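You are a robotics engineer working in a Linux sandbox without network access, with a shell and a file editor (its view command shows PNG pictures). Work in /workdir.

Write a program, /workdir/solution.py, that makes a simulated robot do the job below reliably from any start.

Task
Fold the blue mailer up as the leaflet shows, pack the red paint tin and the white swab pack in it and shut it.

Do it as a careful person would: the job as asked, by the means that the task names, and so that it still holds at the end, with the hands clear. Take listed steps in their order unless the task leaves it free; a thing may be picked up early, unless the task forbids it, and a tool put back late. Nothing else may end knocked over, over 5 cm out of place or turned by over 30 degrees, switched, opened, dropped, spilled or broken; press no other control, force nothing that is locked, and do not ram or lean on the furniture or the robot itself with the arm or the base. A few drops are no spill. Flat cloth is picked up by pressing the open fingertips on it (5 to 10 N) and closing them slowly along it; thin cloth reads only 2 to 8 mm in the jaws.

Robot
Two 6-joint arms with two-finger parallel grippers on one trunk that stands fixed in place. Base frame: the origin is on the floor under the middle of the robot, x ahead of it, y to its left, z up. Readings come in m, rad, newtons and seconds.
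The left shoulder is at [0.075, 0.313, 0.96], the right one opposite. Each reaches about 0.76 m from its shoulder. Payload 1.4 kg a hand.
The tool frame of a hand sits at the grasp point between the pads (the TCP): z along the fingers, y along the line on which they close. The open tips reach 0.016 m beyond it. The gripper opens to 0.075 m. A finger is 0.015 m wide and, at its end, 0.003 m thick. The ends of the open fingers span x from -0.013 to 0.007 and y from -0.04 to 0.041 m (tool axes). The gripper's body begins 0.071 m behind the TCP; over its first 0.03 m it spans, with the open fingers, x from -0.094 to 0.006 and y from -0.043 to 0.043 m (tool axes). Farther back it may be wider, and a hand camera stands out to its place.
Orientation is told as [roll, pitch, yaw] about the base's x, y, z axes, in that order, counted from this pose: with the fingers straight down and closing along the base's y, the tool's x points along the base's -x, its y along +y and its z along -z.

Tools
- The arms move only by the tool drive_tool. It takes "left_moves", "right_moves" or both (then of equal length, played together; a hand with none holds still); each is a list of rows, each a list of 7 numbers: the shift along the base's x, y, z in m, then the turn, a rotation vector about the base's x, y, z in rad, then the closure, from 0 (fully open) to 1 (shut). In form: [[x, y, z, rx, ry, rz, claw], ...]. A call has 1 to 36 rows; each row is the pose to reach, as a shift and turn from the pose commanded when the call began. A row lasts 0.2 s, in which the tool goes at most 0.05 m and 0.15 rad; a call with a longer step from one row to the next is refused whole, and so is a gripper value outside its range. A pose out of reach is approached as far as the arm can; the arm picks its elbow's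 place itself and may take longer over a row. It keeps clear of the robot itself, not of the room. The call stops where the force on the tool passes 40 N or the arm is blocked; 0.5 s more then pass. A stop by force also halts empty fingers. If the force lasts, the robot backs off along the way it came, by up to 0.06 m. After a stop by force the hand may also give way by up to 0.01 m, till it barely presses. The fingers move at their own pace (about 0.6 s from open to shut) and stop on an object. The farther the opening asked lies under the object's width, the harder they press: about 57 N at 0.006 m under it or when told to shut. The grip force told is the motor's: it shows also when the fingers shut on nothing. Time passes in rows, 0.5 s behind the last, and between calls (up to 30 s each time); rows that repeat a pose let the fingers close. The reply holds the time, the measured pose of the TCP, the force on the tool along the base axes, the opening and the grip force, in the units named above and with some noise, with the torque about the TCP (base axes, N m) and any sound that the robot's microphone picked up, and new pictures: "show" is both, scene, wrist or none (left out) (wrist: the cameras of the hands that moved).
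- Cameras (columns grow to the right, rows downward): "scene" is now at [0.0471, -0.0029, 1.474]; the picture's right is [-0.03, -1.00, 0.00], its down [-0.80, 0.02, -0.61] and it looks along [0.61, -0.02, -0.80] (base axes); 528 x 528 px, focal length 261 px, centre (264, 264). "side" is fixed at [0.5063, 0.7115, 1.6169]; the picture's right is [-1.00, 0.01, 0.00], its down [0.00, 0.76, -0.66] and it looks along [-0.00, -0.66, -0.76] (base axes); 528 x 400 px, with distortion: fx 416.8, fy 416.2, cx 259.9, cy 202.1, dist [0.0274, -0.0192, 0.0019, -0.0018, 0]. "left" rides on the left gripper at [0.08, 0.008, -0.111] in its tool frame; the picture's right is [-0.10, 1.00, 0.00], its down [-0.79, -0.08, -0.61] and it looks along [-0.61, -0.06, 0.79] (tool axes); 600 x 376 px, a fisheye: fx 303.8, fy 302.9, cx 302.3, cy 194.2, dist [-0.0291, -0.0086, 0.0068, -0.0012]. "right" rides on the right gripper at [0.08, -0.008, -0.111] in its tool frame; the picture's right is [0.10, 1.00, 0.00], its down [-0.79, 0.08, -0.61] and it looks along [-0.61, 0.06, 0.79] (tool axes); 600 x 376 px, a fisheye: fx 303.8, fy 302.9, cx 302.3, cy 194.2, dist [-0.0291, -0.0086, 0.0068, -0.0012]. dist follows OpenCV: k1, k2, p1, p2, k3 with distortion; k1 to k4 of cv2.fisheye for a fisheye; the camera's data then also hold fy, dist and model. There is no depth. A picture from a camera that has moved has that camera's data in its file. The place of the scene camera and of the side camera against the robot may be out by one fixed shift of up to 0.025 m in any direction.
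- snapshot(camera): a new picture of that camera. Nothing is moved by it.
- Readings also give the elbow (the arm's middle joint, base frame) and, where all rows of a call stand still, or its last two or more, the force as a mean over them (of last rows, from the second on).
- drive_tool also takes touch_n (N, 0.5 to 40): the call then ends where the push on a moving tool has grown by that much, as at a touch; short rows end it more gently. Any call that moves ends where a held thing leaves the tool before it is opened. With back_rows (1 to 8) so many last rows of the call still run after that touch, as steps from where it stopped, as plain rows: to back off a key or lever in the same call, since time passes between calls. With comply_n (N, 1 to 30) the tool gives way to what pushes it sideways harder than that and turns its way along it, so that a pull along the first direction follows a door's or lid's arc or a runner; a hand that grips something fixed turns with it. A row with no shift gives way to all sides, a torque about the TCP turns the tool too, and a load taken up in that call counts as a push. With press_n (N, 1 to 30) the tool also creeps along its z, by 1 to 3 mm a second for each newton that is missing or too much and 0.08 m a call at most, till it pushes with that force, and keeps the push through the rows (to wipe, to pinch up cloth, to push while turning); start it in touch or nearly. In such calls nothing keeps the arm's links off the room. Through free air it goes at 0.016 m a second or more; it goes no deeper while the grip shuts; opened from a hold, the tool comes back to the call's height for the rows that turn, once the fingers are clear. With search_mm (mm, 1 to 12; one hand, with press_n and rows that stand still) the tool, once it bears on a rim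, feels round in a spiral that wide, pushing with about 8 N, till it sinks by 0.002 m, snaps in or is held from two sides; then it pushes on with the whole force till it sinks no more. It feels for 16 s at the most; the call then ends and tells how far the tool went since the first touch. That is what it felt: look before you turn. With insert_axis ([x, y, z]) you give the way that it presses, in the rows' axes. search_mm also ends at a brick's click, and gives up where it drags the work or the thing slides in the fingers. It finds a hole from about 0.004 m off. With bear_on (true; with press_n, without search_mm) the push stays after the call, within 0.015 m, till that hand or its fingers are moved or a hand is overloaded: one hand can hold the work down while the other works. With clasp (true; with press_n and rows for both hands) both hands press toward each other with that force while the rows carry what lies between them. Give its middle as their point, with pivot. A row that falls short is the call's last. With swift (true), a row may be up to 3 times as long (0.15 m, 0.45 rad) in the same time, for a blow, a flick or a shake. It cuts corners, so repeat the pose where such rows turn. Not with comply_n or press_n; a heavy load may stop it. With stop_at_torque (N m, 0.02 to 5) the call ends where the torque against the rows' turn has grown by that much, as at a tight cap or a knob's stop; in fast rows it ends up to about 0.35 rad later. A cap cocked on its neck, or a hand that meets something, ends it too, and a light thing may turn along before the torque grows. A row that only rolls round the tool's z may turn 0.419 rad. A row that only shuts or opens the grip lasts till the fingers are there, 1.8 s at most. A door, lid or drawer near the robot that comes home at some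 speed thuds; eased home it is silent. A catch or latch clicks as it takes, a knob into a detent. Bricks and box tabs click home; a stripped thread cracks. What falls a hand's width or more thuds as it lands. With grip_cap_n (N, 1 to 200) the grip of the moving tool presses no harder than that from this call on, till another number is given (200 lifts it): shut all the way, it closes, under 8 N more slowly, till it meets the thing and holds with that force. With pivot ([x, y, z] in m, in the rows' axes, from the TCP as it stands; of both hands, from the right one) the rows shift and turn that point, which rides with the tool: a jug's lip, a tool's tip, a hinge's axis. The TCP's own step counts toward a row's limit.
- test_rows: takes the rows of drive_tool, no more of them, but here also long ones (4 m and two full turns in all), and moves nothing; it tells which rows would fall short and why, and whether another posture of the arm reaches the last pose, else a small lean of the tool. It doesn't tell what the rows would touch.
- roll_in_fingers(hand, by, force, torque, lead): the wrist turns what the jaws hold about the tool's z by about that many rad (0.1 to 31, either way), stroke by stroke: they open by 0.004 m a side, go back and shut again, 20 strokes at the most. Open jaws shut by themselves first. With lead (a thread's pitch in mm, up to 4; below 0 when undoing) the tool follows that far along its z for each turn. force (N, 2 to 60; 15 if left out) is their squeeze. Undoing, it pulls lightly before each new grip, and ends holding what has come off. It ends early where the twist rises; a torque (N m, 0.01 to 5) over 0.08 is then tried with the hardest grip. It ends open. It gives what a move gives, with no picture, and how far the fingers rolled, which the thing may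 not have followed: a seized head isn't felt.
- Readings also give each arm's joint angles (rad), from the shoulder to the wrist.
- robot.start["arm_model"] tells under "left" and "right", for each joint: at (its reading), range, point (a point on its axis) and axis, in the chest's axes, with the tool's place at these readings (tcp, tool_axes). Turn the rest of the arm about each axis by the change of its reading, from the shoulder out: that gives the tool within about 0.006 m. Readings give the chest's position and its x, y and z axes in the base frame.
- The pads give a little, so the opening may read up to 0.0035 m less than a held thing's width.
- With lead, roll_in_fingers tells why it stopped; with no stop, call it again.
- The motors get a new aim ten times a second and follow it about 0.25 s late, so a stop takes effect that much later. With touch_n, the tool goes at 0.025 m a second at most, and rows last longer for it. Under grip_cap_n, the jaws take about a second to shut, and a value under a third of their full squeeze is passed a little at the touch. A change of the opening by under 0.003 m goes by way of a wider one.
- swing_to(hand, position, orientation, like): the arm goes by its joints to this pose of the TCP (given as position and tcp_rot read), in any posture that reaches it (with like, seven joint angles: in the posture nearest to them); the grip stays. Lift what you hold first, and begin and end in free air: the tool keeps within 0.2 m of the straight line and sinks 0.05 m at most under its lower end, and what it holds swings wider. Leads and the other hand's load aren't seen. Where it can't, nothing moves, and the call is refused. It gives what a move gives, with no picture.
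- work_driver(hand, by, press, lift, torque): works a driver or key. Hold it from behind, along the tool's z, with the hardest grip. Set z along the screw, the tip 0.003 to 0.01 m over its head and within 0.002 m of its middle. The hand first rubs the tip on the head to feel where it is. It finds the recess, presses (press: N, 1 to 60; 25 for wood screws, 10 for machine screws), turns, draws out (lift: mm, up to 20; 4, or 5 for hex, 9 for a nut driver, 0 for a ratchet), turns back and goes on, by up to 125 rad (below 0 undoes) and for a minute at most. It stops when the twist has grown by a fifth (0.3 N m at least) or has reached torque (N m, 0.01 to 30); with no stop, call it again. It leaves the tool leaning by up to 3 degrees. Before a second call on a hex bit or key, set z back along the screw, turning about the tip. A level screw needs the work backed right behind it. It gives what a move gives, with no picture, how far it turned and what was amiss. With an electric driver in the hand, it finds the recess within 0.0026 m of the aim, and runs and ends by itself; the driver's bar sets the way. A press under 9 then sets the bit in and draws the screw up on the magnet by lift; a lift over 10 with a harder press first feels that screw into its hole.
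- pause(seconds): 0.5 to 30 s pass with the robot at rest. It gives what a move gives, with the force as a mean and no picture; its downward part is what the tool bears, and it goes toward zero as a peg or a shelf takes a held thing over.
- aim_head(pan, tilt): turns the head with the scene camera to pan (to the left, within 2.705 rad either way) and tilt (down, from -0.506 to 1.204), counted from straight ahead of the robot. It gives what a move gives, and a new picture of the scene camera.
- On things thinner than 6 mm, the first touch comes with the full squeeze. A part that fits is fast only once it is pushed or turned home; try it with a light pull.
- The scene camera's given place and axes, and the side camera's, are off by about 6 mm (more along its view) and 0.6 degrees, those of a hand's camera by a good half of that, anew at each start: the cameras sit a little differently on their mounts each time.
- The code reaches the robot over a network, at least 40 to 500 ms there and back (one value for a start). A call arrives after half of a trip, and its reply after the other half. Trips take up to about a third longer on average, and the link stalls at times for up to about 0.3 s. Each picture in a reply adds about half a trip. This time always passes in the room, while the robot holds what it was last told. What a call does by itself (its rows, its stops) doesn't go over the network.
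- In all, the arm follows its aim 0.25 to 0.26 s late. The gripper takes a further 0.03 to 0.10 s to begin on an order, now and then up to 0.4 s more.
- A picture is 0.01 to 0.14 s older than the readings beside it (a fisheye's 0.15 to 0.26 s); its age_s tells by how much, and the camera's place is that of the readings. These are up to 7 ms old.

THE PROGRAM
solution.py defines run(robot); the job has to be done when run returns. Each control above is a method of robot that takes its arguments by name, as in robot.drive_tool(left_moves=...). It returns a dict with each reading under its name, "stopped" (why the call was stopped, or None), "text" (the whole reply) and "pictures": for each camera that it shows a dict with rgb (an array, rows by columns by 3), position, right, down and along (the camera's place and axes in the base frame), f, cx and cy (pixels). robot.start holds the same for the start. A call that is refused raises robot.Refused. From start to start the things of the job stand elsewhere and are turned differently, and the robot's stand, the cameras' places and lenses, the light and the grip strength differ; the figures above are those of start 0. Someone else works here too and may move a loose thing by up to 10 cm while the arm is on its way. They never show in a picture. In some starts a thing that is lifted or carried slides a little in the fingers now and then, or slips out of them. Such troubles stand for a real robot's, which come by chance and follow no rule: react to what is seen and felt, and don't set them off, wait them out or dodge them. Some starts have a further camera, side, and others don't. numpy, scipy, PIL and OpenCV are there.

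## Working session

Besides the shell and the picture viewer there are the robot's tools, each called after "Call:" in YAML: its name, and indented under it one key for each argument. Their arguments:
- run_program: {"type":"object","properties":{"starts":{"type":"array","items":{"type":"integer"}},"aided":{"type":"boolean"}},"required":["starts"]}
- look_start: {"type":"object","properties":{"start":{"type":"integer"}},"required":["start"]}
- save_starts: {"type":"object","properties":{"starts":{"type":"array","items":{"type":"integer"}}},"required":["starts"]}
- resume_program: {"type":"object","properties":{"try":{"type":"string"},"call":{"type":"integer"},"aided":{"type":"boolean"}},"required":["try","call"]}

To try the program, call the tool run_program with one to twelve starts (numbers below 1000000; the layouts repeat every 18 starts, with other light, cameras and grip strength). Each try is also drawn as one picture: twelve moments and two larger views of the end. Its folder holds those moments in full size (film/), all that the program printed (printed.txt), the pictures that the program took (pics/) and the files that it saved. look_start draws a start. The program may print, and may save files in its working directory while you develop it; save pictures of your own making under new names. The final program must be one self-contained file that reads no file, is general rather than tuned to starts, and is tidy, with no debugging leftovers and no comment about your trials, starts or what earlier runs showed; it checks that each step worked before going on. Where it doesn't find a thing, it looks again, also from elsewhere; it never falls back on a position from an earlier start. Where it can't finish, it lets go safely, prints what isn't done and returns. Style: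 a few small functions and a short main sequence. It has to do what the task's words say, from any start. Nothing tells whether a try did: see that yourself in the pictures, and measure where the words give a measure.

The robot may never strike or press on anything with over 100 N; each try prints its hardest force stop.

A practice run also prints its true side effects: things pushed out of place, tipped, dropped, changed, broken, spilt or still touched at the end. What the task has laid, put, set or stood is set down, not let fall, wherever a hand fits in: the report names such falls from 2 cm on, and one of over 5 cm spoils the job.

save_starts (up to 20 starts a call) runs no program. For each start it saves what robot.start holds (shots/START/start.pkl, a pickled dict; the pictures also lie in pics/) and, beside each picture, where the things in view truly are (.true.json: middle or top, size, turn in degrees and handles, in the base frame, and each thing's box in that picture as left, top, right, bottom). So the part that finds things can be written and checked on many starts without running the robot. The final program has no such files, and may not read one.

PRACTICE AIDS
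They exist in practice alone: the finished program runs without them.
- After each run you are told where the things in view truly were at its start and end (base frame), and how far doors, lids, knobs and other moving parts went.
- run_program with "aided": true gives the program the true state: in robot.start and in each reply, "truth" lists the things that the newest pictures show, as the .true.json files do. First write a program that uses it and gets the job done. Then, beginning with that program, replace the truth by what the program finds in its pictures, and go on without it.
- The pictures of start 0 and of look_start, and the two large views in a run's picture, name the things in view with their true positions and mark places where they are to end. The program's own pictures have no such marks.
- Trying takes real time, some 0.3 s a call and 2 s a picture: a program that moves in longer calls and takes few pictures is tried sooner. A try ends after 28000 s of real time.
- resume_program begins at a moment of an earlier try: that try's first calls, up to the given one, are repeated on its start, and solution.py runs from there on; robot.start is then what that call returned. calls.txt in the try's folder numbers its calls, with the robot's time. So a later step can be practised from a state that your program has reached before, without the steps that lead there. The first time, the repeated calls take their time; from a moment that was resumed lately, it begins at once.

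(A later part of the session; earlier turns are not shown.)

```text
truly, parts that move: blue mailer right outer wall turns from 90 (shut) to 0 (open) degrees: -0 at the start, -0 to 90.6 on the way, 89.6 at the end; blue mailer right wall top turns from 90 (shut) to 0 (open) degrees: 0 at the start, 0 to 90.1 on the way, 86.7 at the end; blue mailer right front ear turns from 90 (shut) to 0 (open) degrees: -0 at the start, -0 to 170.8 on the way, 89.5 at the end; blue mailer right inner wall turns from 90 (shut) to 0 (open) degrees: 0 at the start, 0 to 110.3 on the way, 92.6 at the end; blue mailer right back ear turns from 90 (shut) to 0 (open) degrees: 0 at the start, -5.2 to 167.7 on the way, 89.5 at the end; blue mailer front wall turns from 90 (shut) to 0 (open) degrees: 0 at the start, 0 to 89 on the way, 83.9 at the end; blue mailer back wall turns from 90 (shut) to 0 (open) degrees: -0 at the start, -0 to 139.6 on the way, 91.2 at the end; blue mailer right lid wing turns from 90 (shut) to 0 (open) degrees: 0 at the start, -11.3 to 170.9 on the way, 90.2 at the end

start 51: the program ran to its end; ended at 245 s after 117 calls; force stops 0; side effects: none; picture: runs/084_start51/film.png
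truly, at the start (base frame, m): blue mailer middle [0.284, -0.054, 0.741], turned -54.0 degrees; red paint tin middle [0.442, 0.273, 0.749], turned -134.0 degrees; blue mailer inside top [0.288, -0.052, 0.743], turned -54.0 degrees; white swab pack middle [0.258, -0.412, 0.75], turned -158.0 degrees; measuring jug middle [0.52, 0.65, 0.982], turned 100.0 degrees; blue mailer right front ear middle [0.282, -0.205, 0.741], turned to -0.0 degrees (shut 90.0, open 0.0); blue mailer right wall top middle [0.382, -0.19, 0.741], turned to 0.0 degrees (shut 90.0, open 0.0); blue mailer right outer wall middle [0.361, -0.16, 0.741], turned to -0.0 degrees (shut 90.0, open 0.0); blue mailer right inner wall middle [0.403, -0.218, 0.741], turned to 0.0 degrees (shut 90.0, open 0.0); blue mailer front wall middle [0.21, -0.108, 0.741], turned to 0.0 degrees (shut 90.0, open 0.0); blue mailer right back ear middle [0.428, -0.1, 0.741], turned to 0.0 degrees (shut 90.0, open 0.0); blue mailer back wall middle [0.359, -0.001, 0.741], turned to -0.0 degrees (shut 90.0, open 0.0); sponge middle [0.4, 0.81, 0.926]; blue mailer right lid wing middle [0.497, -0.038, 0.741], turned to 0.0 degrees (shut 90.0, open 0.0); top sink unit drawer middle [0.447, 0.781, 0.787], slid to 0.0 (shut 0.0, open 0.475); blue mailer left front ear middle [0.14, -0.009, 0.741], turned to -0.0 degrees (shut 90.0, open 0.0)
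truly, at the end (base frame, m): blue mailer middle [0.233, -0.02, 0.742], turned -117.0 degrees; red paint tin middle [0.408, 0.272, 0.749], turned 179.0 degrees; blue mailer inside top [0.237, -0.022, 0.743], turned -117.0 degrees; white swab pack middle [0.404, -0.358, 0.75], turned 180.0 degrees; blue mailer left inner wall middle [0.326, 0.159, 0.742], turned to 0.0 degrees (shut 90.0, open 0.0); blue mailer left wall top middle [0.31, 0.128, 0.742], turned to 1.2 degrees (shut 90.0, open 0.0); blue mailer left outer wall middle [0.293, 0.096, 0.741], turned to -0.0 degrees (shut 90.0, open 0.0); blue mailer left back ear middle [0.36, 0.05, 0.764], turned to -1.4 degrees (shut 90.0, open 0.0); blue mailer left front ear middle [0.209, 0.129, 0.742], turned to 1.1 degrees (shut 90.0, open 0.0); blue mailer left lid wing middle [0.41, 0.013, 0.833], turned to 0.1 degrees (shut 90.0, open 0.0); blue mailer back wall middle [0.305, -0.058, 0.766], turned to 47.9 degrees (shut 90.0, open 0.0); blue mailer front wall middle [0.152, 0.021, 0.742], turned to 0.0 degrees (shut 90.0, open 0.0); blue mailer lid middle [0.359, -0.085, 0.832], turned to 0.1 degrees (shut 90.0, open 0.0); blue mailer right inner wall middle [0.141, -0.2, 0.742], turned to 0.1 degrees (shut 90.0, open 0.0); blue mailer tuck flap middle [0.41, -0.112, 0.897], turned to 0.0 degrees (shut 90.0, open 0.0); blue mailer right wall top middle [0.157, -0.169, 0.742], turned to 0.1 degrees (shut 90.0, open 0.0)
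truly, parts that move: blue mailer right front ear turns from 90 (shut) to 0 (open) degrees: -0 at the start, -0 to 0.1 on the way, 0.1 at the end; blue mailer right wall top turns from 90 (shut) to 0 (open) degrees: 0 at the start, 0 to 0.1 on the way, 0.1 at the end; blue mailer right outer wall turns from 90 (shut) to 0 (open) degrees: -0 at the start, -0 to -0 on the way, -0 at the end; blue mailer right inner wall turns from 90 (shut) to 0 (open) degrees: 0 at the start, 0 to 0.1 on the way, 0.1 at the end; blue mailer front wall turns from 90 (shut) to 0 (open) degrees: 0 at the start, 0 to 0 on the way, 0 at the end; blue mailer right back ear turns from 90 (shut) to 0 (open) degrees: 0 at the start, 0 to 1.2 on the way, 0.4 at the end; blue mailer back wall turns from 90 (shut) to 0 (open) degrees: -0 at the start, -0 to 130.1 on the way, 47.9 at the end; blue mailer right lid wing turns from 90 (shut) to 0 (open) degrees: 0 at the start, -7.5 to 55.4 on the way, 6.2 at the end
Not done: the back wall is not raised

start 68: the program ran to its end; ended at 673 s after 364 calls; force stops 0; side effects: none; picture: runs/084_start68/film.png
truly, at the start (base frame, m): blue mailer middle [0.465, -0.042, 0.741], turned -116.0 degrees; red paint tin middle [0.669, 0.195, 0.749], turned 139.0 degrees; blue mailer inside top [0.469, -0.044, 0.743], turned -116.0 degrees; white swab pack middle [0.633, -0.44, 0.75], turned -149.0 degrees; blue mailer right inner wall middle [0.377, -0.224, 0.741], turned to 0.0 degrees (shut 90.0, open 0.0); blue mailer left front ear middle [0.437, 0.106, 0.741], turned to -0.0 degrees (shut 90.0, open 0.0); blue mailer right wall top middle [0.392, -0.192, 0.741], turned to 0.0 degrees (shut 90.0, open 0.0)
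truly, at the end (base frame, m): blue mailer left wall top middle [0.374, 0.095, 0.807], turned to 86.7 degrees (shut 90.0, open 0.0); blue mailer right wall top middle [0.356, -0.094, 0.807], turned to 87.5 degrees (shut 90.0, open 0.0); blue mailer left outer wall middle [0.374, 0.099, 0.774], turned to 89.5 degrees (shut 90.0, open 0.0); blue mailer left lid wing middle [0.379, 0.086, 0.78], turned to 90.9 degrees (shut 90.0, open 0.0); blue mailer left inner wall middle [0.373, 0.092, 0.775], turned to 92.7 degrees (shut 90.0, open 0.0); blue mailer right outer wall middle [0.356, -0.098, 0.774], turned to 89.5 degrees (shut 90.0, open 0.0); blue mailer right lid wing middle [0.363, -0.087, 0.78], turned to 89.1 degrees (shut 90.0, open 0.0); blue mailer right inner wall middle [0.357, -0.091, 0.775], turned to 91.8 degrees (shut 90.0, open 0.0); blue mailer left front ear middle [0.338, 0.099, 0.775], turned to 89.5 degrees (shut 90.0, open 0.0); blue mailer right front ear middle [0.32, -0.091, 0.775], turned to 89.5 degrees (shut 90.0, open 0.0); blue mailer back wall middle [0.426, -0.005, 0.774], turned to 86.6 degrees (shut 90.0, open 0.0); blue mailer lid middle [0.37, 0.0, 0.804], turned to 95.4 degrees (shut 90.0, open 0.0); blue mailer tuck flap middle [0.311, 0.005, 0.773], turned to 83.5 degrees (shut 90.0, open 0.0); blue mailer front wall middle [0.303, 0.006, 0.774], turned to 83.9 degrees (shut 90.0, open 0.0)
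truly, parts that move: blue mailer right inner wall turns from 90 (shut) to 0 (open) degrees: 0 at the start, 0 to 107.8 on the way, 91.8 at the end; blue mailer left front ear turns from 90 (shut) to 0 (open) degrees: -0 at the start, -1.7 to 162.2 on the way, 89.5 at the end; blue mailer right wall top turns from 90 (shut) to 0 (open) degrees: 0 at the start, 0 to 90.8 on the way, 87.5 at the end; blue mailer right outer wall turns from 90 (shut) to 0 (open) degrees: -0 at the start, -0.3 to 90.5 on the way, 89.5 at the end; blue mailer right back ear turns from 90 (shut) to 0 (open) degrees: 0 at the start, -4.7 to 169 on the way, 89.5 at the end; blue mailer left wall top turns from 90 (shut) to 0 (open) degrees: 0 at the start, 0 to 90.7 on the way, 86.7 at the end; blue mailer left outer wall turns from 90 (shut) to 0 (open) degrees: -0 at the start, -0.1 to 90.4 on the way, 89.5 at the end; blue mailer left inner wall turns from 90 (shut) to 0 (open) degrees: 0 at the start, 0 to 108.5 on the way, 92.7 at the end

start 56: the program ran to its end; ended at 310 s after 190 calls; force stops 1, the hardest at 40 N; side effects: kit box on the floor; picture: runs/084_start56/film.png
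truly, at the start (base frame, m): blue mailer middle [0.433, 0.067, 0.741], turned -72.0 degrees; red paint tin middle [0.683, 0.327, 0.749], turned 3.0 degrees; blue mailer inside top [0.437, 0.068, 0.743], turned -72.0 degrees; white swab pack middle [0.563, -0.296, 0.75], turned -104.0 degrees; blue mailer left inner wall middle [0.37, 0.259, 0.741], turned to 0.0 degrees (shut 90.0, open 0.0); blue mailer left wall top middle [0.381, 0.226, 0.741], turned to 0.0 degrees (shut 90.0, open 0.0); blue mailer left outer wall middle [0.392, 0.192, 0.741], turned to -0.0 degrees (shut 90.0, open 0.0); blue mailer right front ear middle [0.385, -0.076, 0.741], turned to -0.0 degrees (shut 90.0, open 0.0); blue mailer right inner wall middle [0.495, -0.125, 0.741], turned to 0.0 degrees (shut 90.0, open 0.0); blue mailer left back ear middle [0.481, 0.21, 0.741], turned to 0.0 degrees (shut 90.0, open 0.0)
truly, at the end (base frame, m): blue mailer middle [0.467, 0.143, 0.002], turned -111.0 degrees; red paint tin middle [0.453, 0.362, 0.749], turned 1.0 degrees; blue mailer inside top [0.471, 0.141, 0.003], turned -111.0 degrees; white swab pack middle [0.461, -0.311, 0.75], turned -180.0 degrees
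truly, parts that move: blue mailer left inner wall turns from 90 (shut) to 0 (open) degrees: 0 at the start, 0 to 0.1 on the way, 0 at the end; blue mailer left wall top turns from 90 (shut) to 0 (open) degrees: 0 at the start, 0 to 0.3 on the way, 0 at the end; blue mailer left outer wall turns from 90 (shut) to 0 (open) degrees: -0 at the start, -0.4 to 1.6 on the way, -0.4 at the end; blue mailer right front ear turns from 90 (shut) to 0 (open) degrees: -0 at the start, -1.7 to 0.6 on the way, 0.5 at the end; blue mailer right inner wall turns from 90 (shut) to 0 (open) degrees: 0 at the start, 0 to 0 on the way, 0 at the end; blue mailer left back ear turns from 90 (shut) to 0 (open) degrees: 0 at the start, 0 to 0.7 on the way, 0.6 at the end; blue mailer left front ear turns from 90 (shut) to 0 (open) degrees: -0 at the start, -0 to 2 on the way, 1 at the end; blue mailer front wall turns from 90 (shut) to 0 (open) degrees: 0 at the start, -0.1 to 0 on the way, -0 at the end
Not done: the lid's wing is not raised

start 49: the program ran to its end; ended at 621 s after 353 calls; force stops 0; side effects: none; picture: runs/084_start49/film.png
truly, at the start (base frame, m): blue mailer middle [0.439, -0.055, 0.741], turned -84.0 degrees; red paint tin middle [0.586, 0.311, 0.749], turned -91.0 degrees; blue mailer inside top [0.443, -0.055, 0.743], turned -84.0 degrees; white swab pack middle [0.619, -0.37, 0.75], turned -122.0 degrees; blue mailer right front ear middle [0.361, -0.185, 0.741], turned to -0.0 degrees (shut 90.0, open 0.0); blue mailer right outer wall middle [0.452, -0.186, 0.741], turned to -0.0 degrees (shut 90.0, open 0.0); blue mailer right wall top middle [0.455, -0.221, 0.741], turned to 0.0 degrees (shut 90.0, open 0.0); blue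 mailer front wall middle [0.348, -0.064, 0.741], turned to 0.0 degrees (shut 90.0, open 0.0); blue mailer right inner wall middle [0.459, -0.256, 0.741], turned to 0.0 degrees (shut 90.0, open 0.0); blue mailer right back ear middle [0.54, -0.167, 0.741], turned to 0.0 degrees (shut 90.0, open 0.0); blue mailer back wall middle [0.53, -0.046, 0.741], turned to -0.0 degrees (shut 90.0, open 0.0); blue mailer left front ear middle [0.337, 0.056, 0.741], turned to -0.0 degrees (shut 90.0, open 0.0); blue mailer left outer wall middle [0.425, 0.075, 0.741], turned to -0.0 degrees (shut 90.0, open 0.0); blue mailer right lid wing middle [0.631, -0.148, 0.741], turned to 0.0 degrees (shut 90.0, open 0.0); measuring jug middle [0.67, 0.65, 0.982], turned 100.0 degrees; blue mailer left wall top middle [0.422, 0.111, 0.741], turned to 0.0 degrees (shut 90.0, open 0.0)
truly, at the end (base frame, m): blue mailer left wall top middle [0.352, 0.094, 0.807], turned to 86.0 degrees (shut 90.0, open 0.0); blue mailer right wall top middle [0.343, -0.096, 0.807], turned to 88.3 degrees (shut 90.0, open 0.0); blue mailer left outer wall middle [0.352, 0.098, 0.774], turned to 89.5 degrees (shut 90.0, open 0.0); blue mailer left lid wing middle [0.357, 0.086, 0.781], turned to 89.1 degrees (shut 90.0, open 0.0); blue mailer right outer wall middle [0.343, -0.099, 0.774], turned to 89.5 degrees (shut 90.0, open 0.0); blue mailer left inner wall middle [0.352, 0.091, 0.775], turned to 93.4 degrees (shut 90.0, open 0.0); blue mailer right lid wing middle [0.349, -0.088, 0.781], turned to 90.7 degrees (shut 90.0, open 0.0); blue mailer right inner wall middle [0.343, -0.092, 0.775], turned to 91.1 degrees (shut 90.0, open 0.0); blue mailer left front ear middle [0.316, 0.096, 0.775], turned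 to 89.5 degrees (shut 90.0, open 0.0); blue mailer right front ear middle [0.307, -0.094, 0.775], turned to 89.5 degrees (shut 90.0, open 0.0); blue mailer back wall middle [0.408, -0.004, 0.774], turned to 86.6 degrees (shut 90.0, open 0.0); blue mailer lid middle [0.353, -0.001, 0.805], turned to 94.9 degrees (shut 90.0, open 0.0); blue mailer tuck flap middle [0.294, 0.002, 0.774], turned to 83.9 degrees (shut 90.0, open 0.0); blue mailer front wall middle [0.285, 0.002, 0.774], turned to 84.0 degrees (shut 90.0, open 0.0); mailer leaflet middle [0.842, -0.055, 0.873], turned -89.0 degrees
truly, parts that move: blue mailer right front ear turns from 90 (shut) to 0 (open) degrees: -0 at the start, -0 to 171.3 on the way, 89.5 at the end; blue mailer right outer wall turns from 90 (shut) to 0 (open) degrees: -0 at the start, -0 to 90.6 on the way, 89.5 at the end; blue mailer right wall top turns from 90 (shut) to 0 (open) degrees: 0 at the start, 0 to 90.1 on the way, 88.3 at the end; blue mailer front wall turns from 90 (shut) to 0 (open) degrees: 0 at the start, 0 to 89.4 on the way, 84 at the end; blue mailer right inner wall turns from 90 (shut) to 0 (open) degrees: 0 at the start, 0 to 111.2 on the way, 91.1 at the end; blue mailer right back ear turns from 90 (shut) to 0 (open) degrees: 0 at the start, -5.2 to 169.6 on the way, 89.5 at the end; blue mailer back wall turns from 90 (shut) to 0 (open) degrees: -0 at the start, -0 to 139.2 on the way, 86.6 at the end; blue mailer left front ear turns from 90 (shut) to 0 (open) degrees: -0 at the start, -0 to 163.6 on the way, 89.5 at the end

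start 44: the program ran to its end; ended at 759 s after 385 calls; force stops 0; side effects: none; picture: runs/084_start44/film.png
truly, at the start (base frame, m): blue mailer middle [0.309, 0.053, 0.741], turned -67.0 degrees; red paint tin middle [0.378, 0.376, 0.749], turned 141.0 degrees; blue mailer inside top [0.313, 0.054, 0.743], turned -67.0 degrees; white swab pack middle [0.307, -0.279, 0.75], turned 136.0 degrees; blue mailer right front ear middle [0.274, -0.094, 0.741], turned to -0.0 degrees (shut 90.0, open 0.0); blue mailer front wall middle [0.225, 0.017, 0.741], turned to 0.0 degrees (shut 90.0, open 0.0); blue mailer right outer wall middle [0.361, -0.068, 0.741], turned to -0.0 degrees (shut 90.0, open 0.0); blue mailer right wall top middle [0.375, -0.1, 0.741], turned to 0.0 degrees (shut 90.0, open 0.0); blue mailer right inner wall middle [0.389, -0.133, 0.741], turned to 0.0 degrees (shut 90.0, open 0.0); blue mailer right back ear middle [0.44, -0.023, 0.741], turned to 0.0 degrees (shut 90.0, open 0.0); blue mailer back wall middle [0.393, 0.089, 0.741], turned to -0.0 degrees (shut 90.0, open 0.0); blue mailer left front ear middle [0.178, 0.128, 0.741], turned to -0.0 degrees (shut 90.0, open 0.0); blue mailer left outer wall middle [0.257, 0.173, 0.741], turned to -0.0 degrees (shut 90.0, open 0.0); blue mailer right lid wing middle [0.52, 0.023, 0.741], turned to 0.0 degrees (shut 90.0, open 0.0); blue mailer left inner wall middle [0.229, 0.238, 0.741], turned to 0.0 degrees (shut 90.0, open 0.0); blue mailer left wall top middle [0.243, 0.206, 0.741], turned to 0.0 degrees (shut 90.0, open 0.0)
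truly, at the end (base frame, m): blue mailer middle [0.348, -0.007, 0.741], turned -92.0 degrees; blue mailer left wall top middle [0.351, 0.088, 0.807], turned to 85.8 degrees (shut 90.0, open 0.0); blue mailer right wall top middle [0.345, -0.102, 0.807], turned to 87.8 degrees (shut 90.0, open 0.0); blue mailer left outer wall middle [0.351, 0.091, 0.774], turned to 89.5 degrees (shut 90.0, open 0.0); blue mailer right outer wall middle [0.345, -0.106, 0.774], turned to 89.5 degrees (shut 90.0, open 0.0); blue mailer left lid wing middle [0.356, 0.079, 0.781], turned to 90.7 degrees (shut 90.0, open 0.0); blue mailer right lid wing middle [0.351, -0.094, 0.781], turned to 91.3 degrees (shut 90.0, open 0.0); blue mailer left inner wall middle [0.351, 0.084, 0.775], turned to 93.6 degrees (shut 90.0, open 0.0); blue mailer right inner wall middle [0.345, -0.099, 0.775], turned to 91.6 degrees (shut 90.0, open 0.0); blue mailer left front ear middle [0.315, 0.089, 0.775], turned to 89.5 degrees (shut 90.0, open 0.0); blue mailer right front ear middle [0.309, -0.101, 0.775], turned to 89.5 degrees (shut 90.0, open 0.0); blue mailer back wall middle [0.409, -0.009, 0.774], turned to 86.5 degrees (shut 90.0, open 0.0); blue mailer lid middle [0.353, -0.007, 0.805], turned to 94.5 degrees (shut 90.0, open 0.0); blue mailer tuck flap middle [0.294, -0.006, 0.775], turned to 84.3 degrees (shut 90.0, open 0.0); blue mailer front wall middle [0.286, -0.005, 0.774], turned to 83.9 degrees (shut 90.0, open 0.0); mailer leaflet middle [0.739, 0.043, 0.873], turned -90.0 degrees
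truly, parts that move: blue mailer right front ear turns from 90 (shut) to 0 (open) degrees: -0 at the start, -0 to 171.8 on the way, 89.5 at the end; blue mailer front wall turns from 90 (shut) to 0 (open) degrees: 0 at the start, 0 to 87.3 on the way, 83.9 at the end; blue mailer right outer wall turns from 90 (shut) to 0 (open) degrees: -0 at the start, -0 to 90.7 on the way, 89.5 at the end; blue mailer right wall top turns from 90 (shut) to 0 (open) degrees: 0 at the start, 0 to 90.1 on the way, 87.8 at the end; blue mailer right inner wall turns from 90 (shut) to 0 (open) degrees: 0 at the start, 0 to 110.3 on the way, 91.6 at the end; blue mailer right back ear turns from 90 (shut) to 0 (open) degrees: 0 at the start, -4.3 to 169.9 on the way, 89.5 at the end; blue mailer back wall turns from 90 (shut) to 0 (open) degrees: -0 at the start, -0 to 138.5 on the way, 86.5 at the end; blue mailer left front ear turns from 90 (shut) to 0 (open) degrees: -0 at the start, -0 to 163.4 on the way, 89.5 at the end

start 36: the program ran to its end; ended at 633 s after 355 calls; force stops 0; side effects: none; picture: runs/084_start36/film.png
truly, at the start (base frame, m): blue mailer middle [0.447, 0.069, 0.741], turned -67.0 degrees; red paint tin middle [0.642, 0.345, 0.749], turned -39.0 degrees; blue mailer inside top [0.451, 0.071, 0.743], turned -67.0 degrees; white swab pack middle [0.668, -0.35, 0.75], turned 31.0 degrees; blue mailer left inner wall middle [0.367, 0.254, 0.741], turned to 0.0 degrees (shut 90.0, open 0.0); blue mailer left wall top middle [0.381, 0.222, 0.741], turned to 0.0 degrees (shut 90.0, open 0.0); blue mailer left outer wall middle [0.395, 0.189, 0.741], turned to -0.0 degrees (shut 90.0, open 0.0); blue mailer left back ear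 middle [0.482, 0.216, 0.741], turned to 0.0 degrees (shut 90.0, open 0.0); blue mailer right front ear middle [0.413, -0.078, 0.741], turned to -0.0 degrees (shut 90.0, open 0.0); blue mailer left lid wing middle [0.57, 0.243, 0.741], turned to 0.0 degrees (shut 90.0, open 0.0); blue mailer left front ear middle [0.316, 0.144, 0.741], turned to -0.0 degrees (shut 90.0, open 0.0)
truly, at the end (base frame, m): blue mailer middle [0.341, -0.005, 0.741], turned -90.0 degrees; blue mailer right wall top middle [0.341, -0.1, 0.807], turned to 88.3 degrees (shut 90.0, open 0.0); blue mailer left wall top middle [0.341, 0.09, 0.807], turned to 81.8 degrees (shut 90.0, open 0.0); blue mailer right outer wall middle [0.341, -0.104, 0.774], turned to 89.5 degrees (shut 90.0, open 0.0); blue mailer right lid wing middle [0.347, -0.092, 0.78], turned to 91.0 degrees (shut 90.0, open 0.0); blue mailer right inner wall middle [0.341, -0.096, 0.775], turned to 91.1 degrees (shut 90.0, open 0.0); blue mailer left outer wall middle [0.342, 0.094, 0.774], turned to 89.6 degrees (shut 90.0, open 0.0); blue mailer left lid wing middle [0.348, 0.082, 0.78], turned to 89.2 degrees (shut 90.0, open 0.0); blue mailer left inner wall middle [0.341, 0.086, 0.775], turned to 97.5 degrees (shut 90.0, open 0.0); blue mailer right front ear middle [0.304, -0.1, 0.775], turned to 89.5 degrees (shut 90.0, open 0.0); blue mailer left front ear middle [0.305, 0.09, 0.775], turned to 89.5 degrees (shut 90.0, open 0.0); blue mailer back wall middle [0.402, -0.005, 0.774], turned to 86.2 degrees (shut 90.0, open 0.0); blue mailer lid middle [0.347, -0.005, 0.804], turned to 96.1 degrees (shut 90.0, open 0.0); blue mailer tuck flap middle [0.287, -0.005, 0.773], turned to 82.8 degrees (shut 90.0, open 0.0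); blue mailer front wall middle [0.279, -0.005, 0.774], turned to 83.9 degrees (shut 90.0, open 0.0)
truly, parts that move: blue mailer left inner wall turns from 90 (shut) to 0 (open) degrees: 0 at the start, 0 to 111.2 on the way, 97.5 at the end; blue mailer left wall top turns from 90 (shut) to 0 (open) degrees: 0 at the start, 0 to 85 on the way, 81.8 at the end; blue mailer left outer wall turns from 90 (shut) to 0 (open) degrees: -0 at the start, -0.1 to 90.4 on the way, 89.6 at the end; blue mailer left back ear turns from 90 (shut) to 0 (open) degrees: 0 at the start, -5.2 to 171.9 on the way, 89.5 at the end; blue mailer right front ear turns from 90 (shut) to 0 (open) degrees: -0 at the start, -2.2 to 165.4 on the way, 89.5 at the end; blue mailer left lid wing turns from 90 (shut) to 0 (open) degrees: 0 at the start, -1 to 167.6 on the way, 89.2 at the end; blue mailer left front ear turns from 90 (shut) to 0 (open) degrees: -0 at the start, -1.4 to 165.1 on the way, 89.5 at the end; blue mailer right inner wall turns from 90 (shut) to 0 (open) degrees: 0 at the start, 0 to 110.8 on the way, 91.1 at the end

start 59: the program ran to its end; ended at 836 s after 414 calls; force stops 2, the hardest at 44 N; side effects: kit box on the floor; picture: runs/084_start59/film.png
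truly, at the start (base frame, m): blue mailer middle [0.426, -0.192, 0.741], turned -102.0 degrees; red paint tin middle [0.59, 0.192, 0.749], turned -26.0 degrees; blue mailer inside top [0.43, -0.193, 0.743], turned -102.0 degrees; white swab pack middle [0.512, -0.47, 0.75], turned -49.0 degrees; blue mailer right inner wall middle [0.383, -0.39, 0.741], turned to 0.0 degrees (shut 90.0, open 0.0); blue mailer right wall top middle [0.391, -0.355, 0.741], turned to 0.0 degrees (shut 90.0, open 0.0); blue mailer right front ear middle [0.312, -0.291, 0.741], turned to -0.0 degrees (shut 90.0, open 0.0); blue mailer right outer wall middle [0.398, -0.32, 0.741], turned to -0.0 degrees (shut 90.0, open 0.0); measuring jug middle [0.67, 0.55, 0.982], turned 100.0 degrees; sponge middle [0.55, 0.71, 0.926]; blue mailer right back ear middle [0.488, -0.33, 0.741], turned to 0.0 degrees (shut 90.0, open 0.0)
truly, at the end (base frame, m): blue mailer middle [0.186, -0.276, 0.001], turned -135.0 degrees; white swab pack middle [0.142, -0.272, 0.032], turned 45.0 degrees
truly, parts that move: blue mailer right inner wall turns from 90 (shut) to 0 (open) degrees: 0 at the start, 0 to 107.3 on the way, 94.7 at the end; blue mailer right wall top turns from 90 (shut) to 0 (open) degrees: 0 at the start, 0 to 90.4 on the way, 85.5 at the end; blue mailer right front ear turns from 90 (shut) to 0 (open) degrees: -0 at the start, -1.9 to 168.3 on the way, 89.5 at the end; blue mailer right outer wall turns from 90 (shut) to 0 (open) degrees: -0 at the start, -0 to 90.4 on the way, 89.6 at the end; blue mailer right back ear turns from 90 (shut) to 0 (open) degrees: 0 at the start, -5.1 to 170.9 on the way, 89.9 at the end; blue mailer left inner wall turns from 90 (shut) to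 0 (open) degrees: 0 at the start, 0 to 110.5 on the way, 94.6 at the end; blue mailer left front ear turns from 90 (shut) to 0 (open) degrees: -0 at the start, -2.1 to 163 on the way, 89.5 at the end; blue mailer front wall turns from 90 (shut) to 0 (open) degrees: 0 at the start, 0 to 90 on the way, 84 at the end
Not done: the lid is not shut

start 40: the program ran to its end; ended at 718 s after 387 calls; force stops 0; side effects: none; picture: runs/084_start40/film.png
truly, at the start (base frame, m): blue mailer middle [0.381, -0.094, 0.741], turned -108.0 degrees; red paint tin middle [0.504, 0.193, 0.749], turned -19.0 degrees; blue mailer inside top [0.385, -0.095, 0.743], turned -108.0 degrees; white swab pack middle [0.539, -0.479, 0.75], turned 26.0 degrees; blue mailer right outer wall middle [0.341, -0.218, 0.741], turned to -0.0 degrees (shut 90.0, open 0.0); blue mailer right wall top middle [0.33, -0.253, 0.741], turned to 0.0 degrees (shut 90.0, open 0.0); blue mailer right front ear middle [0.258, -0.181, 0.741], turned to -0.0 degrees (shut 90.0, open 0.0); blue mailer right inner wall middle [0.319, -0.286, 0.741], turned to 0.0 degrees (shut 90.0, open 0.0); blue mailer right back ear middle [0.43, -0.237, 0.741], turned to 0.0 degrees (shut 90.0, open 0.0); blue mailer front wall middle [0.295, -0.066, 0.741], turned to 0.0 degrees (shut 90.0, open 0.0); blue mailer back wall middle [0.469, -0.122, 0.741], turned to -0.0 degrees (shut 90.0, open 0.0); blue mailer right lid wing middle [0.52, -0.256, 0.741], turned to 0.0 degrees (shut 90.0, open 0.0); blue mailer lid middle [0.554, -0.15, 0.741], turned to -0.0 degrees (shut 90.0, open 0.0); blue mailer left front ear middle [0.333, 0.049, 0.741], turned to -0.0 degrees (shut 90.0, open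 0.0); blue mailer left outer wall middle [0.422, 0.031, 0.741], turned to -0.0 degrees (shut 90.0, open 0.0); blue mailer left back ear middle [0.505, -0.006, 0.741], turned to 0.0 degrees (shut 90.0, open 0.0)
truly, at the end (base frame, m): blue mailer middle [0.506, -0.162, 0.741], turned -92.0 degrees; red paint tin middle [0.513, -0.159, 0.752], turned -96.0 degrees; blue mailer inside top [0.51, -0.162, 0.743], turned -92.0 degrees; white swab pack middle [0.508, -0.174, 0.772], turned 85.0 degrees; blue mailer left lid wing middle [0.535, -0.076, 0.856], turned to 89.1 degrees (shut 90.0, open 0.0); blue mailer right lid wing middle [0.528, -0.25, 0.856], turned to 90.0 degrees (shut 90.0, open 0.0); blue mailer left wall top middle [0.51, -0.067, 0.807], turned to 88.3 degrees (shut 90.0, open 0.0); blue mailer right wall top middle [0.502, -0.257, 0.807], turned to 87.8 degrees (shut 90.0, open 0.0); blue mailer left outer wall middle [0.51, -0.063, 0.774], turned to 89.5 degrees (shut 90.0, open 0.0); blue mailer right outer wall middle [0.502, -0.26, 0.774], turned to 89.5 degrees (shut 90.0, open 0.0); blue mailer left front ear middle [0.474, -0.065, 0.775], turned to 89.5 degrees (shut 90.0, open 0.0); blue mailer left inner wall middle [0.51, -0.071, 0.775], turned to 91.1 degrees (shut 90.0, open 0.0); blue mailer right front ear middle [0.466, -0.255, 0.775], turned to 89.5 degrees (shut 90.0, open 0.0); blue mailer right inner wall middle [0.503, -0.253, 0.775], turned to 91.5 degrees (shut 90.0, open 0.0); blue mailer tuck flap middle [0.511, -0.162, 0.913], turned to 82.0 degrees (shut 90.0, open 0.0); blue mailer lid middle [0.555, -0.164, 0.862], turned to 18.9 degrees (shut 90.0, open 0.0)
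truly, parts that move: blue mailer right outer wall turns from 90 (shut) to 0 (open) degrees: -0 at the start, -0 to 90.6 on the way, 89.5 at the end; blue mailer right wall top turns from 90 (shut) to 0 (open) degrees: 0 at the start, 0 to 90 on the way, 87.8 at the end; blue mailer right front ear turns from 90 (shut) to 0 (open) degrees: -0 at the start, -0 to 170.9 on the way, 89.5 at the end; blue mailer right inner wall turns from 90 (shut) to 0 (open) degrees: 0 at the start, 0 to 110.8 on the way, 91.5 at the end; blue mailer right back ear turns from 90 (shut) to 0 (open) degrees: 0 at the start, -4.7 to 167.5 on the way, 89.5 at the end; blue mailer front wall turns from 90 (shut) to 0 (open) degrees: 0 at the start, 0 to 90.2 on the way, 84 at the end; blue mailer back wall turns from 90 (shut) to 0 (open) degrees: -0 at the start, -0 to 138.9 on the way, 86.1 at the end; blue mailer right lid wing turns from 90 (shut) to 0 (open) degrees: 0 at the start, -12.7 to 168.7 on the way, 90 at the end
Not done: the lid is not shut

start 43: the program ran to its end; ended at 612 s after 254 calls; force stops 0; side effects: none; picture: runs/084_start43/film.png
truly, at the start (base frame, m): blue mailer middle [0.33, -0.05, 0.741], turned -125.0 degrees; red paint tin middle [0.36, 0.312, 0.749], turned -61.0 degrees; blue mailer inside top [0.333, -0.052, 0.743], turned -125.0 degrees; white swab pack middle [0.571, -0.321, 0.75], turned -64.0 degrees; blue mailer left front ear middle [0.325, 0.101, 0.741], turned to -0.0 degrees (shut 90.0, open 0.0); blue mailer front wall middle [0.255, 0.002, 0.741], turned to 0.0 degrees (shut 90.0, open 0.0); blue mailer left outer wall middle [0.405, 0.057, 0.741], turned to -0.0 degrees (shut 90.0, open 0.0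); blue mailer left wall top middle [0.425, 0.087, 0.741], turned to 0.0 degrees (shut 90.0, open 0.0); blue mailer left inner wall middle [0.445, 0.116, 0.741], turned to 0.0 degrees (shut 90.0, open 0.0); blue mailer right front ear middle [0.186, -0.098, 0.741], turned to -0.0 degrees (shut 90.0, open 0.0); blue mailer left back ear middle [0.473, -0.002, 0.741], turned to 0.0 degrees (shut 90.0, open 0.0); blue mailer back wall middle [0.405, -0.103, 0.741], turned to -0.0 degrees (shut 90.0, open 0.0); blue mailer right outer wall middle [0.254, -0.157, 0.741], turned to -0.0 degrees (shut 90.0, open 0.0); blue mailer right inner wall middle [0.214, -0.216, 0.741], turned to 0.0 degrees (shut 90.0, open 0.0); blue mailer right wall top middle [0.234, -0.187, 0.741], turned to 0.0 degrees (shut 90.0, open 0.0); blue mailer right lid wing middle [0.415, -0.246, 0.741], turned to 0.0 degrees (shut 90.0, open 0.0)
truly, at the end (base frame, m): blue mailer middle [0.38, -0.035, 0.741], turned -87.0 degrees; red paint tin middle [0.449, 0.273, 0.749], turned -1.0 degrees; blue mailer inside top [0.384, -0.035, 0.743], turned -87.0 degrees; white swab pack middle [0.446, -0.358, 0.75], turned -1.0 degrees; blue mailer right lid wing middle [0.455, -0.143, 0.864], turned to 1.9 degrees (shut 90.0, open 0.0); blue mailer left lid wing middle [0.445, 0.079, 0.864], turned to 0.9 degrees (shut 90.0, open 0.0); blue mailer right wall top middle [0.384, -0.13, 0.807], turned to 89.6 degrees (shut 90.0, open 0.0); blue mailer left wall top middle [0.375, 0.06, 0.807], turned to 88.1 degrees (shut 90.0, open 0.0); blue mailer left outer wall middle [0.375, 0.063, 0.774], turned to 89.5 degrees (shut 90.0, open 0.0); blue mailer right outer wall middle [0.384, -0.134, 0.774],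 turned to 89.5 degrees (shut 90.0, open 0.0); blue mailer left front ear middle [0.339, 0.058, 0.775], turned to 89.5 degrees (shut 90.0, open 0.0); blue mailer right front ear middle [0.348, -0.132, 0.775], turned to 89.5 degrees (shut 90.0, open 0.0); blue mailer left inner wall middle [0.375, 0.056, 0.775], turned to 91.2 degrees (shut 90.0, open 0.0); blue mailer right inner wall middle [0.384, -0.127, 0.775], turned to 89.8 degrees (shut 90.0, open 0.0); blue mailer right back ear middle [0.42, -0.129, 0.775], turned to 89.5 degrees (shut 90.0, open 0.0); blue mailer left back ear middle [0.411, 0.061, 0.775], turned to 89.5 degrees (shut 90.0, open 0.0)
truly, parts that move: blue mailer left front ear turns from 90 (shut) to 0 (open) degrees: -0 at the start, -0 to 162.7 on the way, 89.5 at the end; blue mailer front wall turns from 90 (shut) to 0 (open) degrees: 0 at the start, 0 to 89.5 on the way, 84.3 at the end; blue mailer left outer wall turns from 90 (shut) to 0 (open) degrees: -0 at the start, -0.1 to 90.5 on the way, 89.5 at the end; blue mailer left wall top turns from 90 (shut) to 0 (open) degrees: 0 at the start, 0 to 97.7 on the way, 88.1 at the end; blue mailer left inner wall turns from 90 (shut) to 0 (open) degrees: 0 at the start, 0 to 110.6 on the way, 91.2 at the end; blue mailer right front ear turns from 90 (shut) to 0 (open) degrees: -0 at the start, -0 to 170.4 on the way, 89.5 at the end; blue mailer left back ear turns from 90 (shut) to 0 (open) degrees: 0 at the start, -6.6 to 172 on the way, 89.5 at the end; blue mailer back wall turns from 90 (shut) to 0 (open) degrees: -0 at the start, -0 to 139.4 on the way, 84.7 at the end
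Not done: the right side wall has sprung open
```

```bash
cd /workdir; wc -l dev/*.py; for s in 63 51; do echo "=== $s"; grep -v '^t=' runs/084_start$s/out.txt | cut -c1-170 | head -70; done
```

```text
    15 dev/build.py
     7 dev/build0.py
    42 dev/cal.py
    41 dev/cal2.py
    22 dev/cal3.py
    22 dev/cal4.py
    24 dev/cam.py
   674 dev/core.py
    95 dev/devx.py
    78 dev/dry.py
    20 dev/e1.py
    24 dev/e10.py
    15 dev/e11.py
    19 dev/e12.py
     7 dev/e13.py
    27 dev/e14.py
    22 dev/e15.py
    25 dev/e16.py
    39 dev/e17.py
     9 dev/e18.py
    11 dev/e19.py
    12 dev/e2.py
    12 dev/e20.py
    12 dev/e21.py
    15 dev/e22.py
     8 dev/e23.py
    10 dev/e24.py
     5 dev/e25.py
    13 dev/e26.py
     5 dev/e27.py
    17 dev/e28.py
    12 dev/e29.py
    14 dev/e3.py
     4 dev/e30.py
    28 dev/e31.py
     3 dev/e32.py
    17 dev/e4.py
    10 dev/e5.py
    11 dev/e6.py
     5 dev/e7.py
    18 dev/e8.py
    16 dev/e9.py
    49 dev/fit0.py
    17 dev/fric.py
    33 dev/kin.py
   146 dev/lib0.py
   210 dev/main.py
    23 dev/mon.py
    22 dev/offl.py
    12 dev/ov.py
    72 dev/post.py
   900 dev/steps.py
    16 dev/stiff.py
    18 dev/t1.py
     8 dev/t2.py
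     7 dev/t3.py
  3018 total
=== 63
FIND True [ 296.3   34.5  735.4 -126.5] [0.291, 0.026, 0.741] -127.0
LOOK 5 lr [176,151]0.99 [ 284.   12. -126.] T 291 26 -127.0 
LOOK 11 lr [214,185]0.99 [ 282.   29. -126.] T 291 26 -127.0 
LOOK 17 lr [84,117]0.99 [ 283.   29. -126.] T 291 26 -127.0 
LOOK 22 lr [104,104]0.99 [ 278.   30. -126.] T 291 26 -127.0 
ITEM tin [-342.5   60.3   62.5] [-342.8   63.4   61.9] [22, 0, 0]
ITEM swab pack [267.  -43.4 105.5] [268.9 -48.4 104.6] [-20, 0, 0]
LOOK 72 lrs [119,146,192]0.97 [ 280.   32. -126.] T 291 26 -127.0 
== raise_back_wall
SPAN -3
LOOK 88 lrs [149,160,210]0.97 [291.   4. -94.] T 302 -2 -95.0 
SPAN -8
NOW 14
NOW 27
NOW 90
SNAP 104 298 -10 -96.0 rw=83
LOOK 107 rs [83,230]0.96 [284. -24. -94.] T 294 -30 -95.0 rw=51/51
SNAP 122 294 -30 -95.0 rw=20
SNAP 134 301 -24 -90.0 back=86 lid=7 rw=34
SNAP 153 238 22 -116.0 lbe=-10 lid=4 rw=31
LOOK 169 lrs [44,27,133]0.95 [ 228.   23. -114.] T 239 22 -116.0 back=44/38 lbe=0/-2
AGAIN the back wall is not raised
   >>  ["right hand out of reach, approached as far as the arm can: row 15 (row 15: the arm would meet the robot's body; short by 0.004 m and 0.087 rad)"]
MISHAP a hand was stopped
   >>  ["right hand out of reach, approached as far as the arm can: row 1 (row 1: the arm would meet the robot's body; short by 0.018 m and 0.017 rad)"]
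   >>  ["right hand out of reach, approached as far as the arm can: row 1 (row 1: the arm would meet the robot's body; short by 0.016 m and 0.0 rad)"]
   >>  ["right hand out of reach, approached as far as the arm can: row 1 (row 1: the arm would meet the robot's body; short by 0.015 m and 0.14 rad)"]
LOOK 195 lrs [130,82,174]0.95 [ 228.   26. -115.] T 239 22 -116.0 lid=0/1
   >>  ["right hand out of reach, approached as far as the arm can: row 1 (row 1: the arm would meet the robot's body; short by 0.008 m and 0.122 rad)"]
MISHAP a hand was stopped
   >>  ["right hand out of reach, approached as far as the arm can: row 1 (row 1: the arm would meet the robot's body; short by 0.018 m and 0.017 rad)"]
   >>  ["right hand out of reach, approached as far as the arm can: row 1 (row 1: the arm would meet the robot's body; short by 0.014 m and 0.0 rad)"]
   >>  ["right hand out of reach, approached as far as the arm can: row 1 (row 1: the arm would meet the robot's body; short by 0.014 m and 0.122 rad)"]
LOOK 221 lrs [133,68,181]0.95 [ 227.   25. -115.] T 239 22 -116.0 
   >>  ["right hand out of reach, approached as far as the arm can: row 1 (row 1: the arm would meet the robot's body; short by 0.008 m and 0.122 rad)"]
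MISHAP a hand was stopped
   >>  ["right hand out of reach, approached as far as the arm can: row 1 (row 1: the arm would meet the robot's body; short by 0.019 m and 0.017 rad)"]
   >>  ["right hand out of reach, approached as far as the arm can: row 1 (row 1: the arm would meet the robot's body; short by 0.016 m and 0.0 rad)"]
   >>  ["right hand out of reach, approached as far as the arm can: row 1 (row 1: the arm would meet the robot's body; short by 0.014 m and 0.122 rad)"]
LOOK 247 lrs [134,66,179]0.95 [ 226.   26. -115.] T 238 23 -115.0 
TROUBLE the back wall is not raised
   >>  ["right hand out of reach, approached as far as the arm can: row 1 (row 1: the arm would meet the robot's body; short by 0.017 m and 0.035 rad)"]
   >>  ["right hand out of reach, approached as far as the arm can: row 1 (row 1: the arm would meet the robot's body; short by 0.018 m and 0.105 rad)"]
=== 51
FIND True [291.4 -45.9 734.8 -54.1] [0.284, -0.054, 0.741] -54.0
LOOK 6 lr [145,153]0.99 [292. -56. -54.] T 284 -54 -54.0 
LOOK 10 lr [175,205]0.99 [291. -55. -54.] T 284 -54 -54.0 
LOOK 15 lr [122,91]0.99 [291. -54. -54.] T 284 -54 -54.0 
LOOK 18 lr [106,98]0.99 [288. -57. -54.] T 284 -54 -54.0 
ITEM tin [-311.6  156.3  136.5] [-318.9  155.5  136.8] [22, 0, 0]
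ITEM swab pack [365.5 -23.2 111.8] [369.8 -19.5 111.8] [0, 0, 0]
LOOK 62 lrs [151,113,184]0.97 [291. -59. -54.] T 284 -54 -54.0 
== raise_back_wall
SPAN 0
LOOK 75 lrs [173,148,212]0.97 [287. -44. -89.] T 281 -40 -89.0 
SPAN -8
NOW 15
NOW 47
SNAP 86 278 -42 -89.0 rw=46
LOOK 88 rs [81,224]0.96 [282. -46. -89.] T 276 -42 -89.0 rw=16/19
SNAP 106 281 -38 -86.0 back=91 lid=6 rw=26
SNAP 124 230 -14 -104.0 back=100 lbe=-10 lid=1
LOOK 138 lrs [77,60,164]0.98 [ 237.  -19. -104.] T 230 -14 -104.0 lbe=0/-2
AGAIN the back wall is not raised
SNAP 157 224 -10 -107.0 back=130 lid=-3 rw=-8
   >>  ["right hand out of reach, approached as far as the arm can: row 21 (row 21: the arm would meet the robot's body; short by 0.003 m and 0.035 rad)"]
MISHAP a hand was stopped
LOOK 181 lrs [127,70,168]0.88 [104,70,168]0.88 [ 239.  -26. -117.] T 233 -21 -117.0 lid=-0/0 rw=6/6
   >>  ["right hand out of reach, approached as far as the arm can: row 7 (row 7: the arm would meet the robot's body; short by 0.008 m and 0.105 rad)"]
MISHAP a hand was stopped
   >>  ['right hand out of reach, approached as far as the arm can: row 4 (row 4: joint 4 at its end (1 is at the shoulder); short by 0.013 m and 0.017 rad)']
   >>  ["right hand out of reach, approached as far as the arm can: row 3 (row 3: the arm would meet the robot's body; short by 0.011 m and 0.087 rad)"]
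LOOK 205 lrs [124,38,171]0.80 [123,38,171]0.80 [ 239.  -27. -117.] T 233 -21 -117.0 back=47/48
DISAGREE
   >>  ["right hand out of reach, approached as far as the arm can: row 5 (row 5: the arm would meet the robot's body; short by 0.024 m and 0.105 rad)"]
MISHAP a hand was stopped
   >>  ['right hand out of reach, approached as far as the arm can: row 8 (row 8: joint 4 at its end (1 is at the shoulder); short by 0.003 m and 0.0 rad)']
   >>  ['right hand out of reach, approached as far as the arm can: row 1 (row 1: joint 4 at its end (1 is at the shoulder); short by 0.015 m and 0.0 rad)']
   >>  ["right hand out of reach, approached as far as the arm can: row 4 (row 4: the arm would meet the robot's body; short by 0.017 m and 0.122 rad)"]
LOOK 229 lrs [124,33,171]0.72 [124,33,172]0.72 [ 239.  -26. -117.] T 233 -20 -117.0 
DISAGREE
TROUBLE the back wall is not raised
   >>  ["right hand out of reach, approached as far as the arm can: row 4 (row 4: the arm would meet the robot's body; short by 0.006 m and 0.017 rad)"]
```

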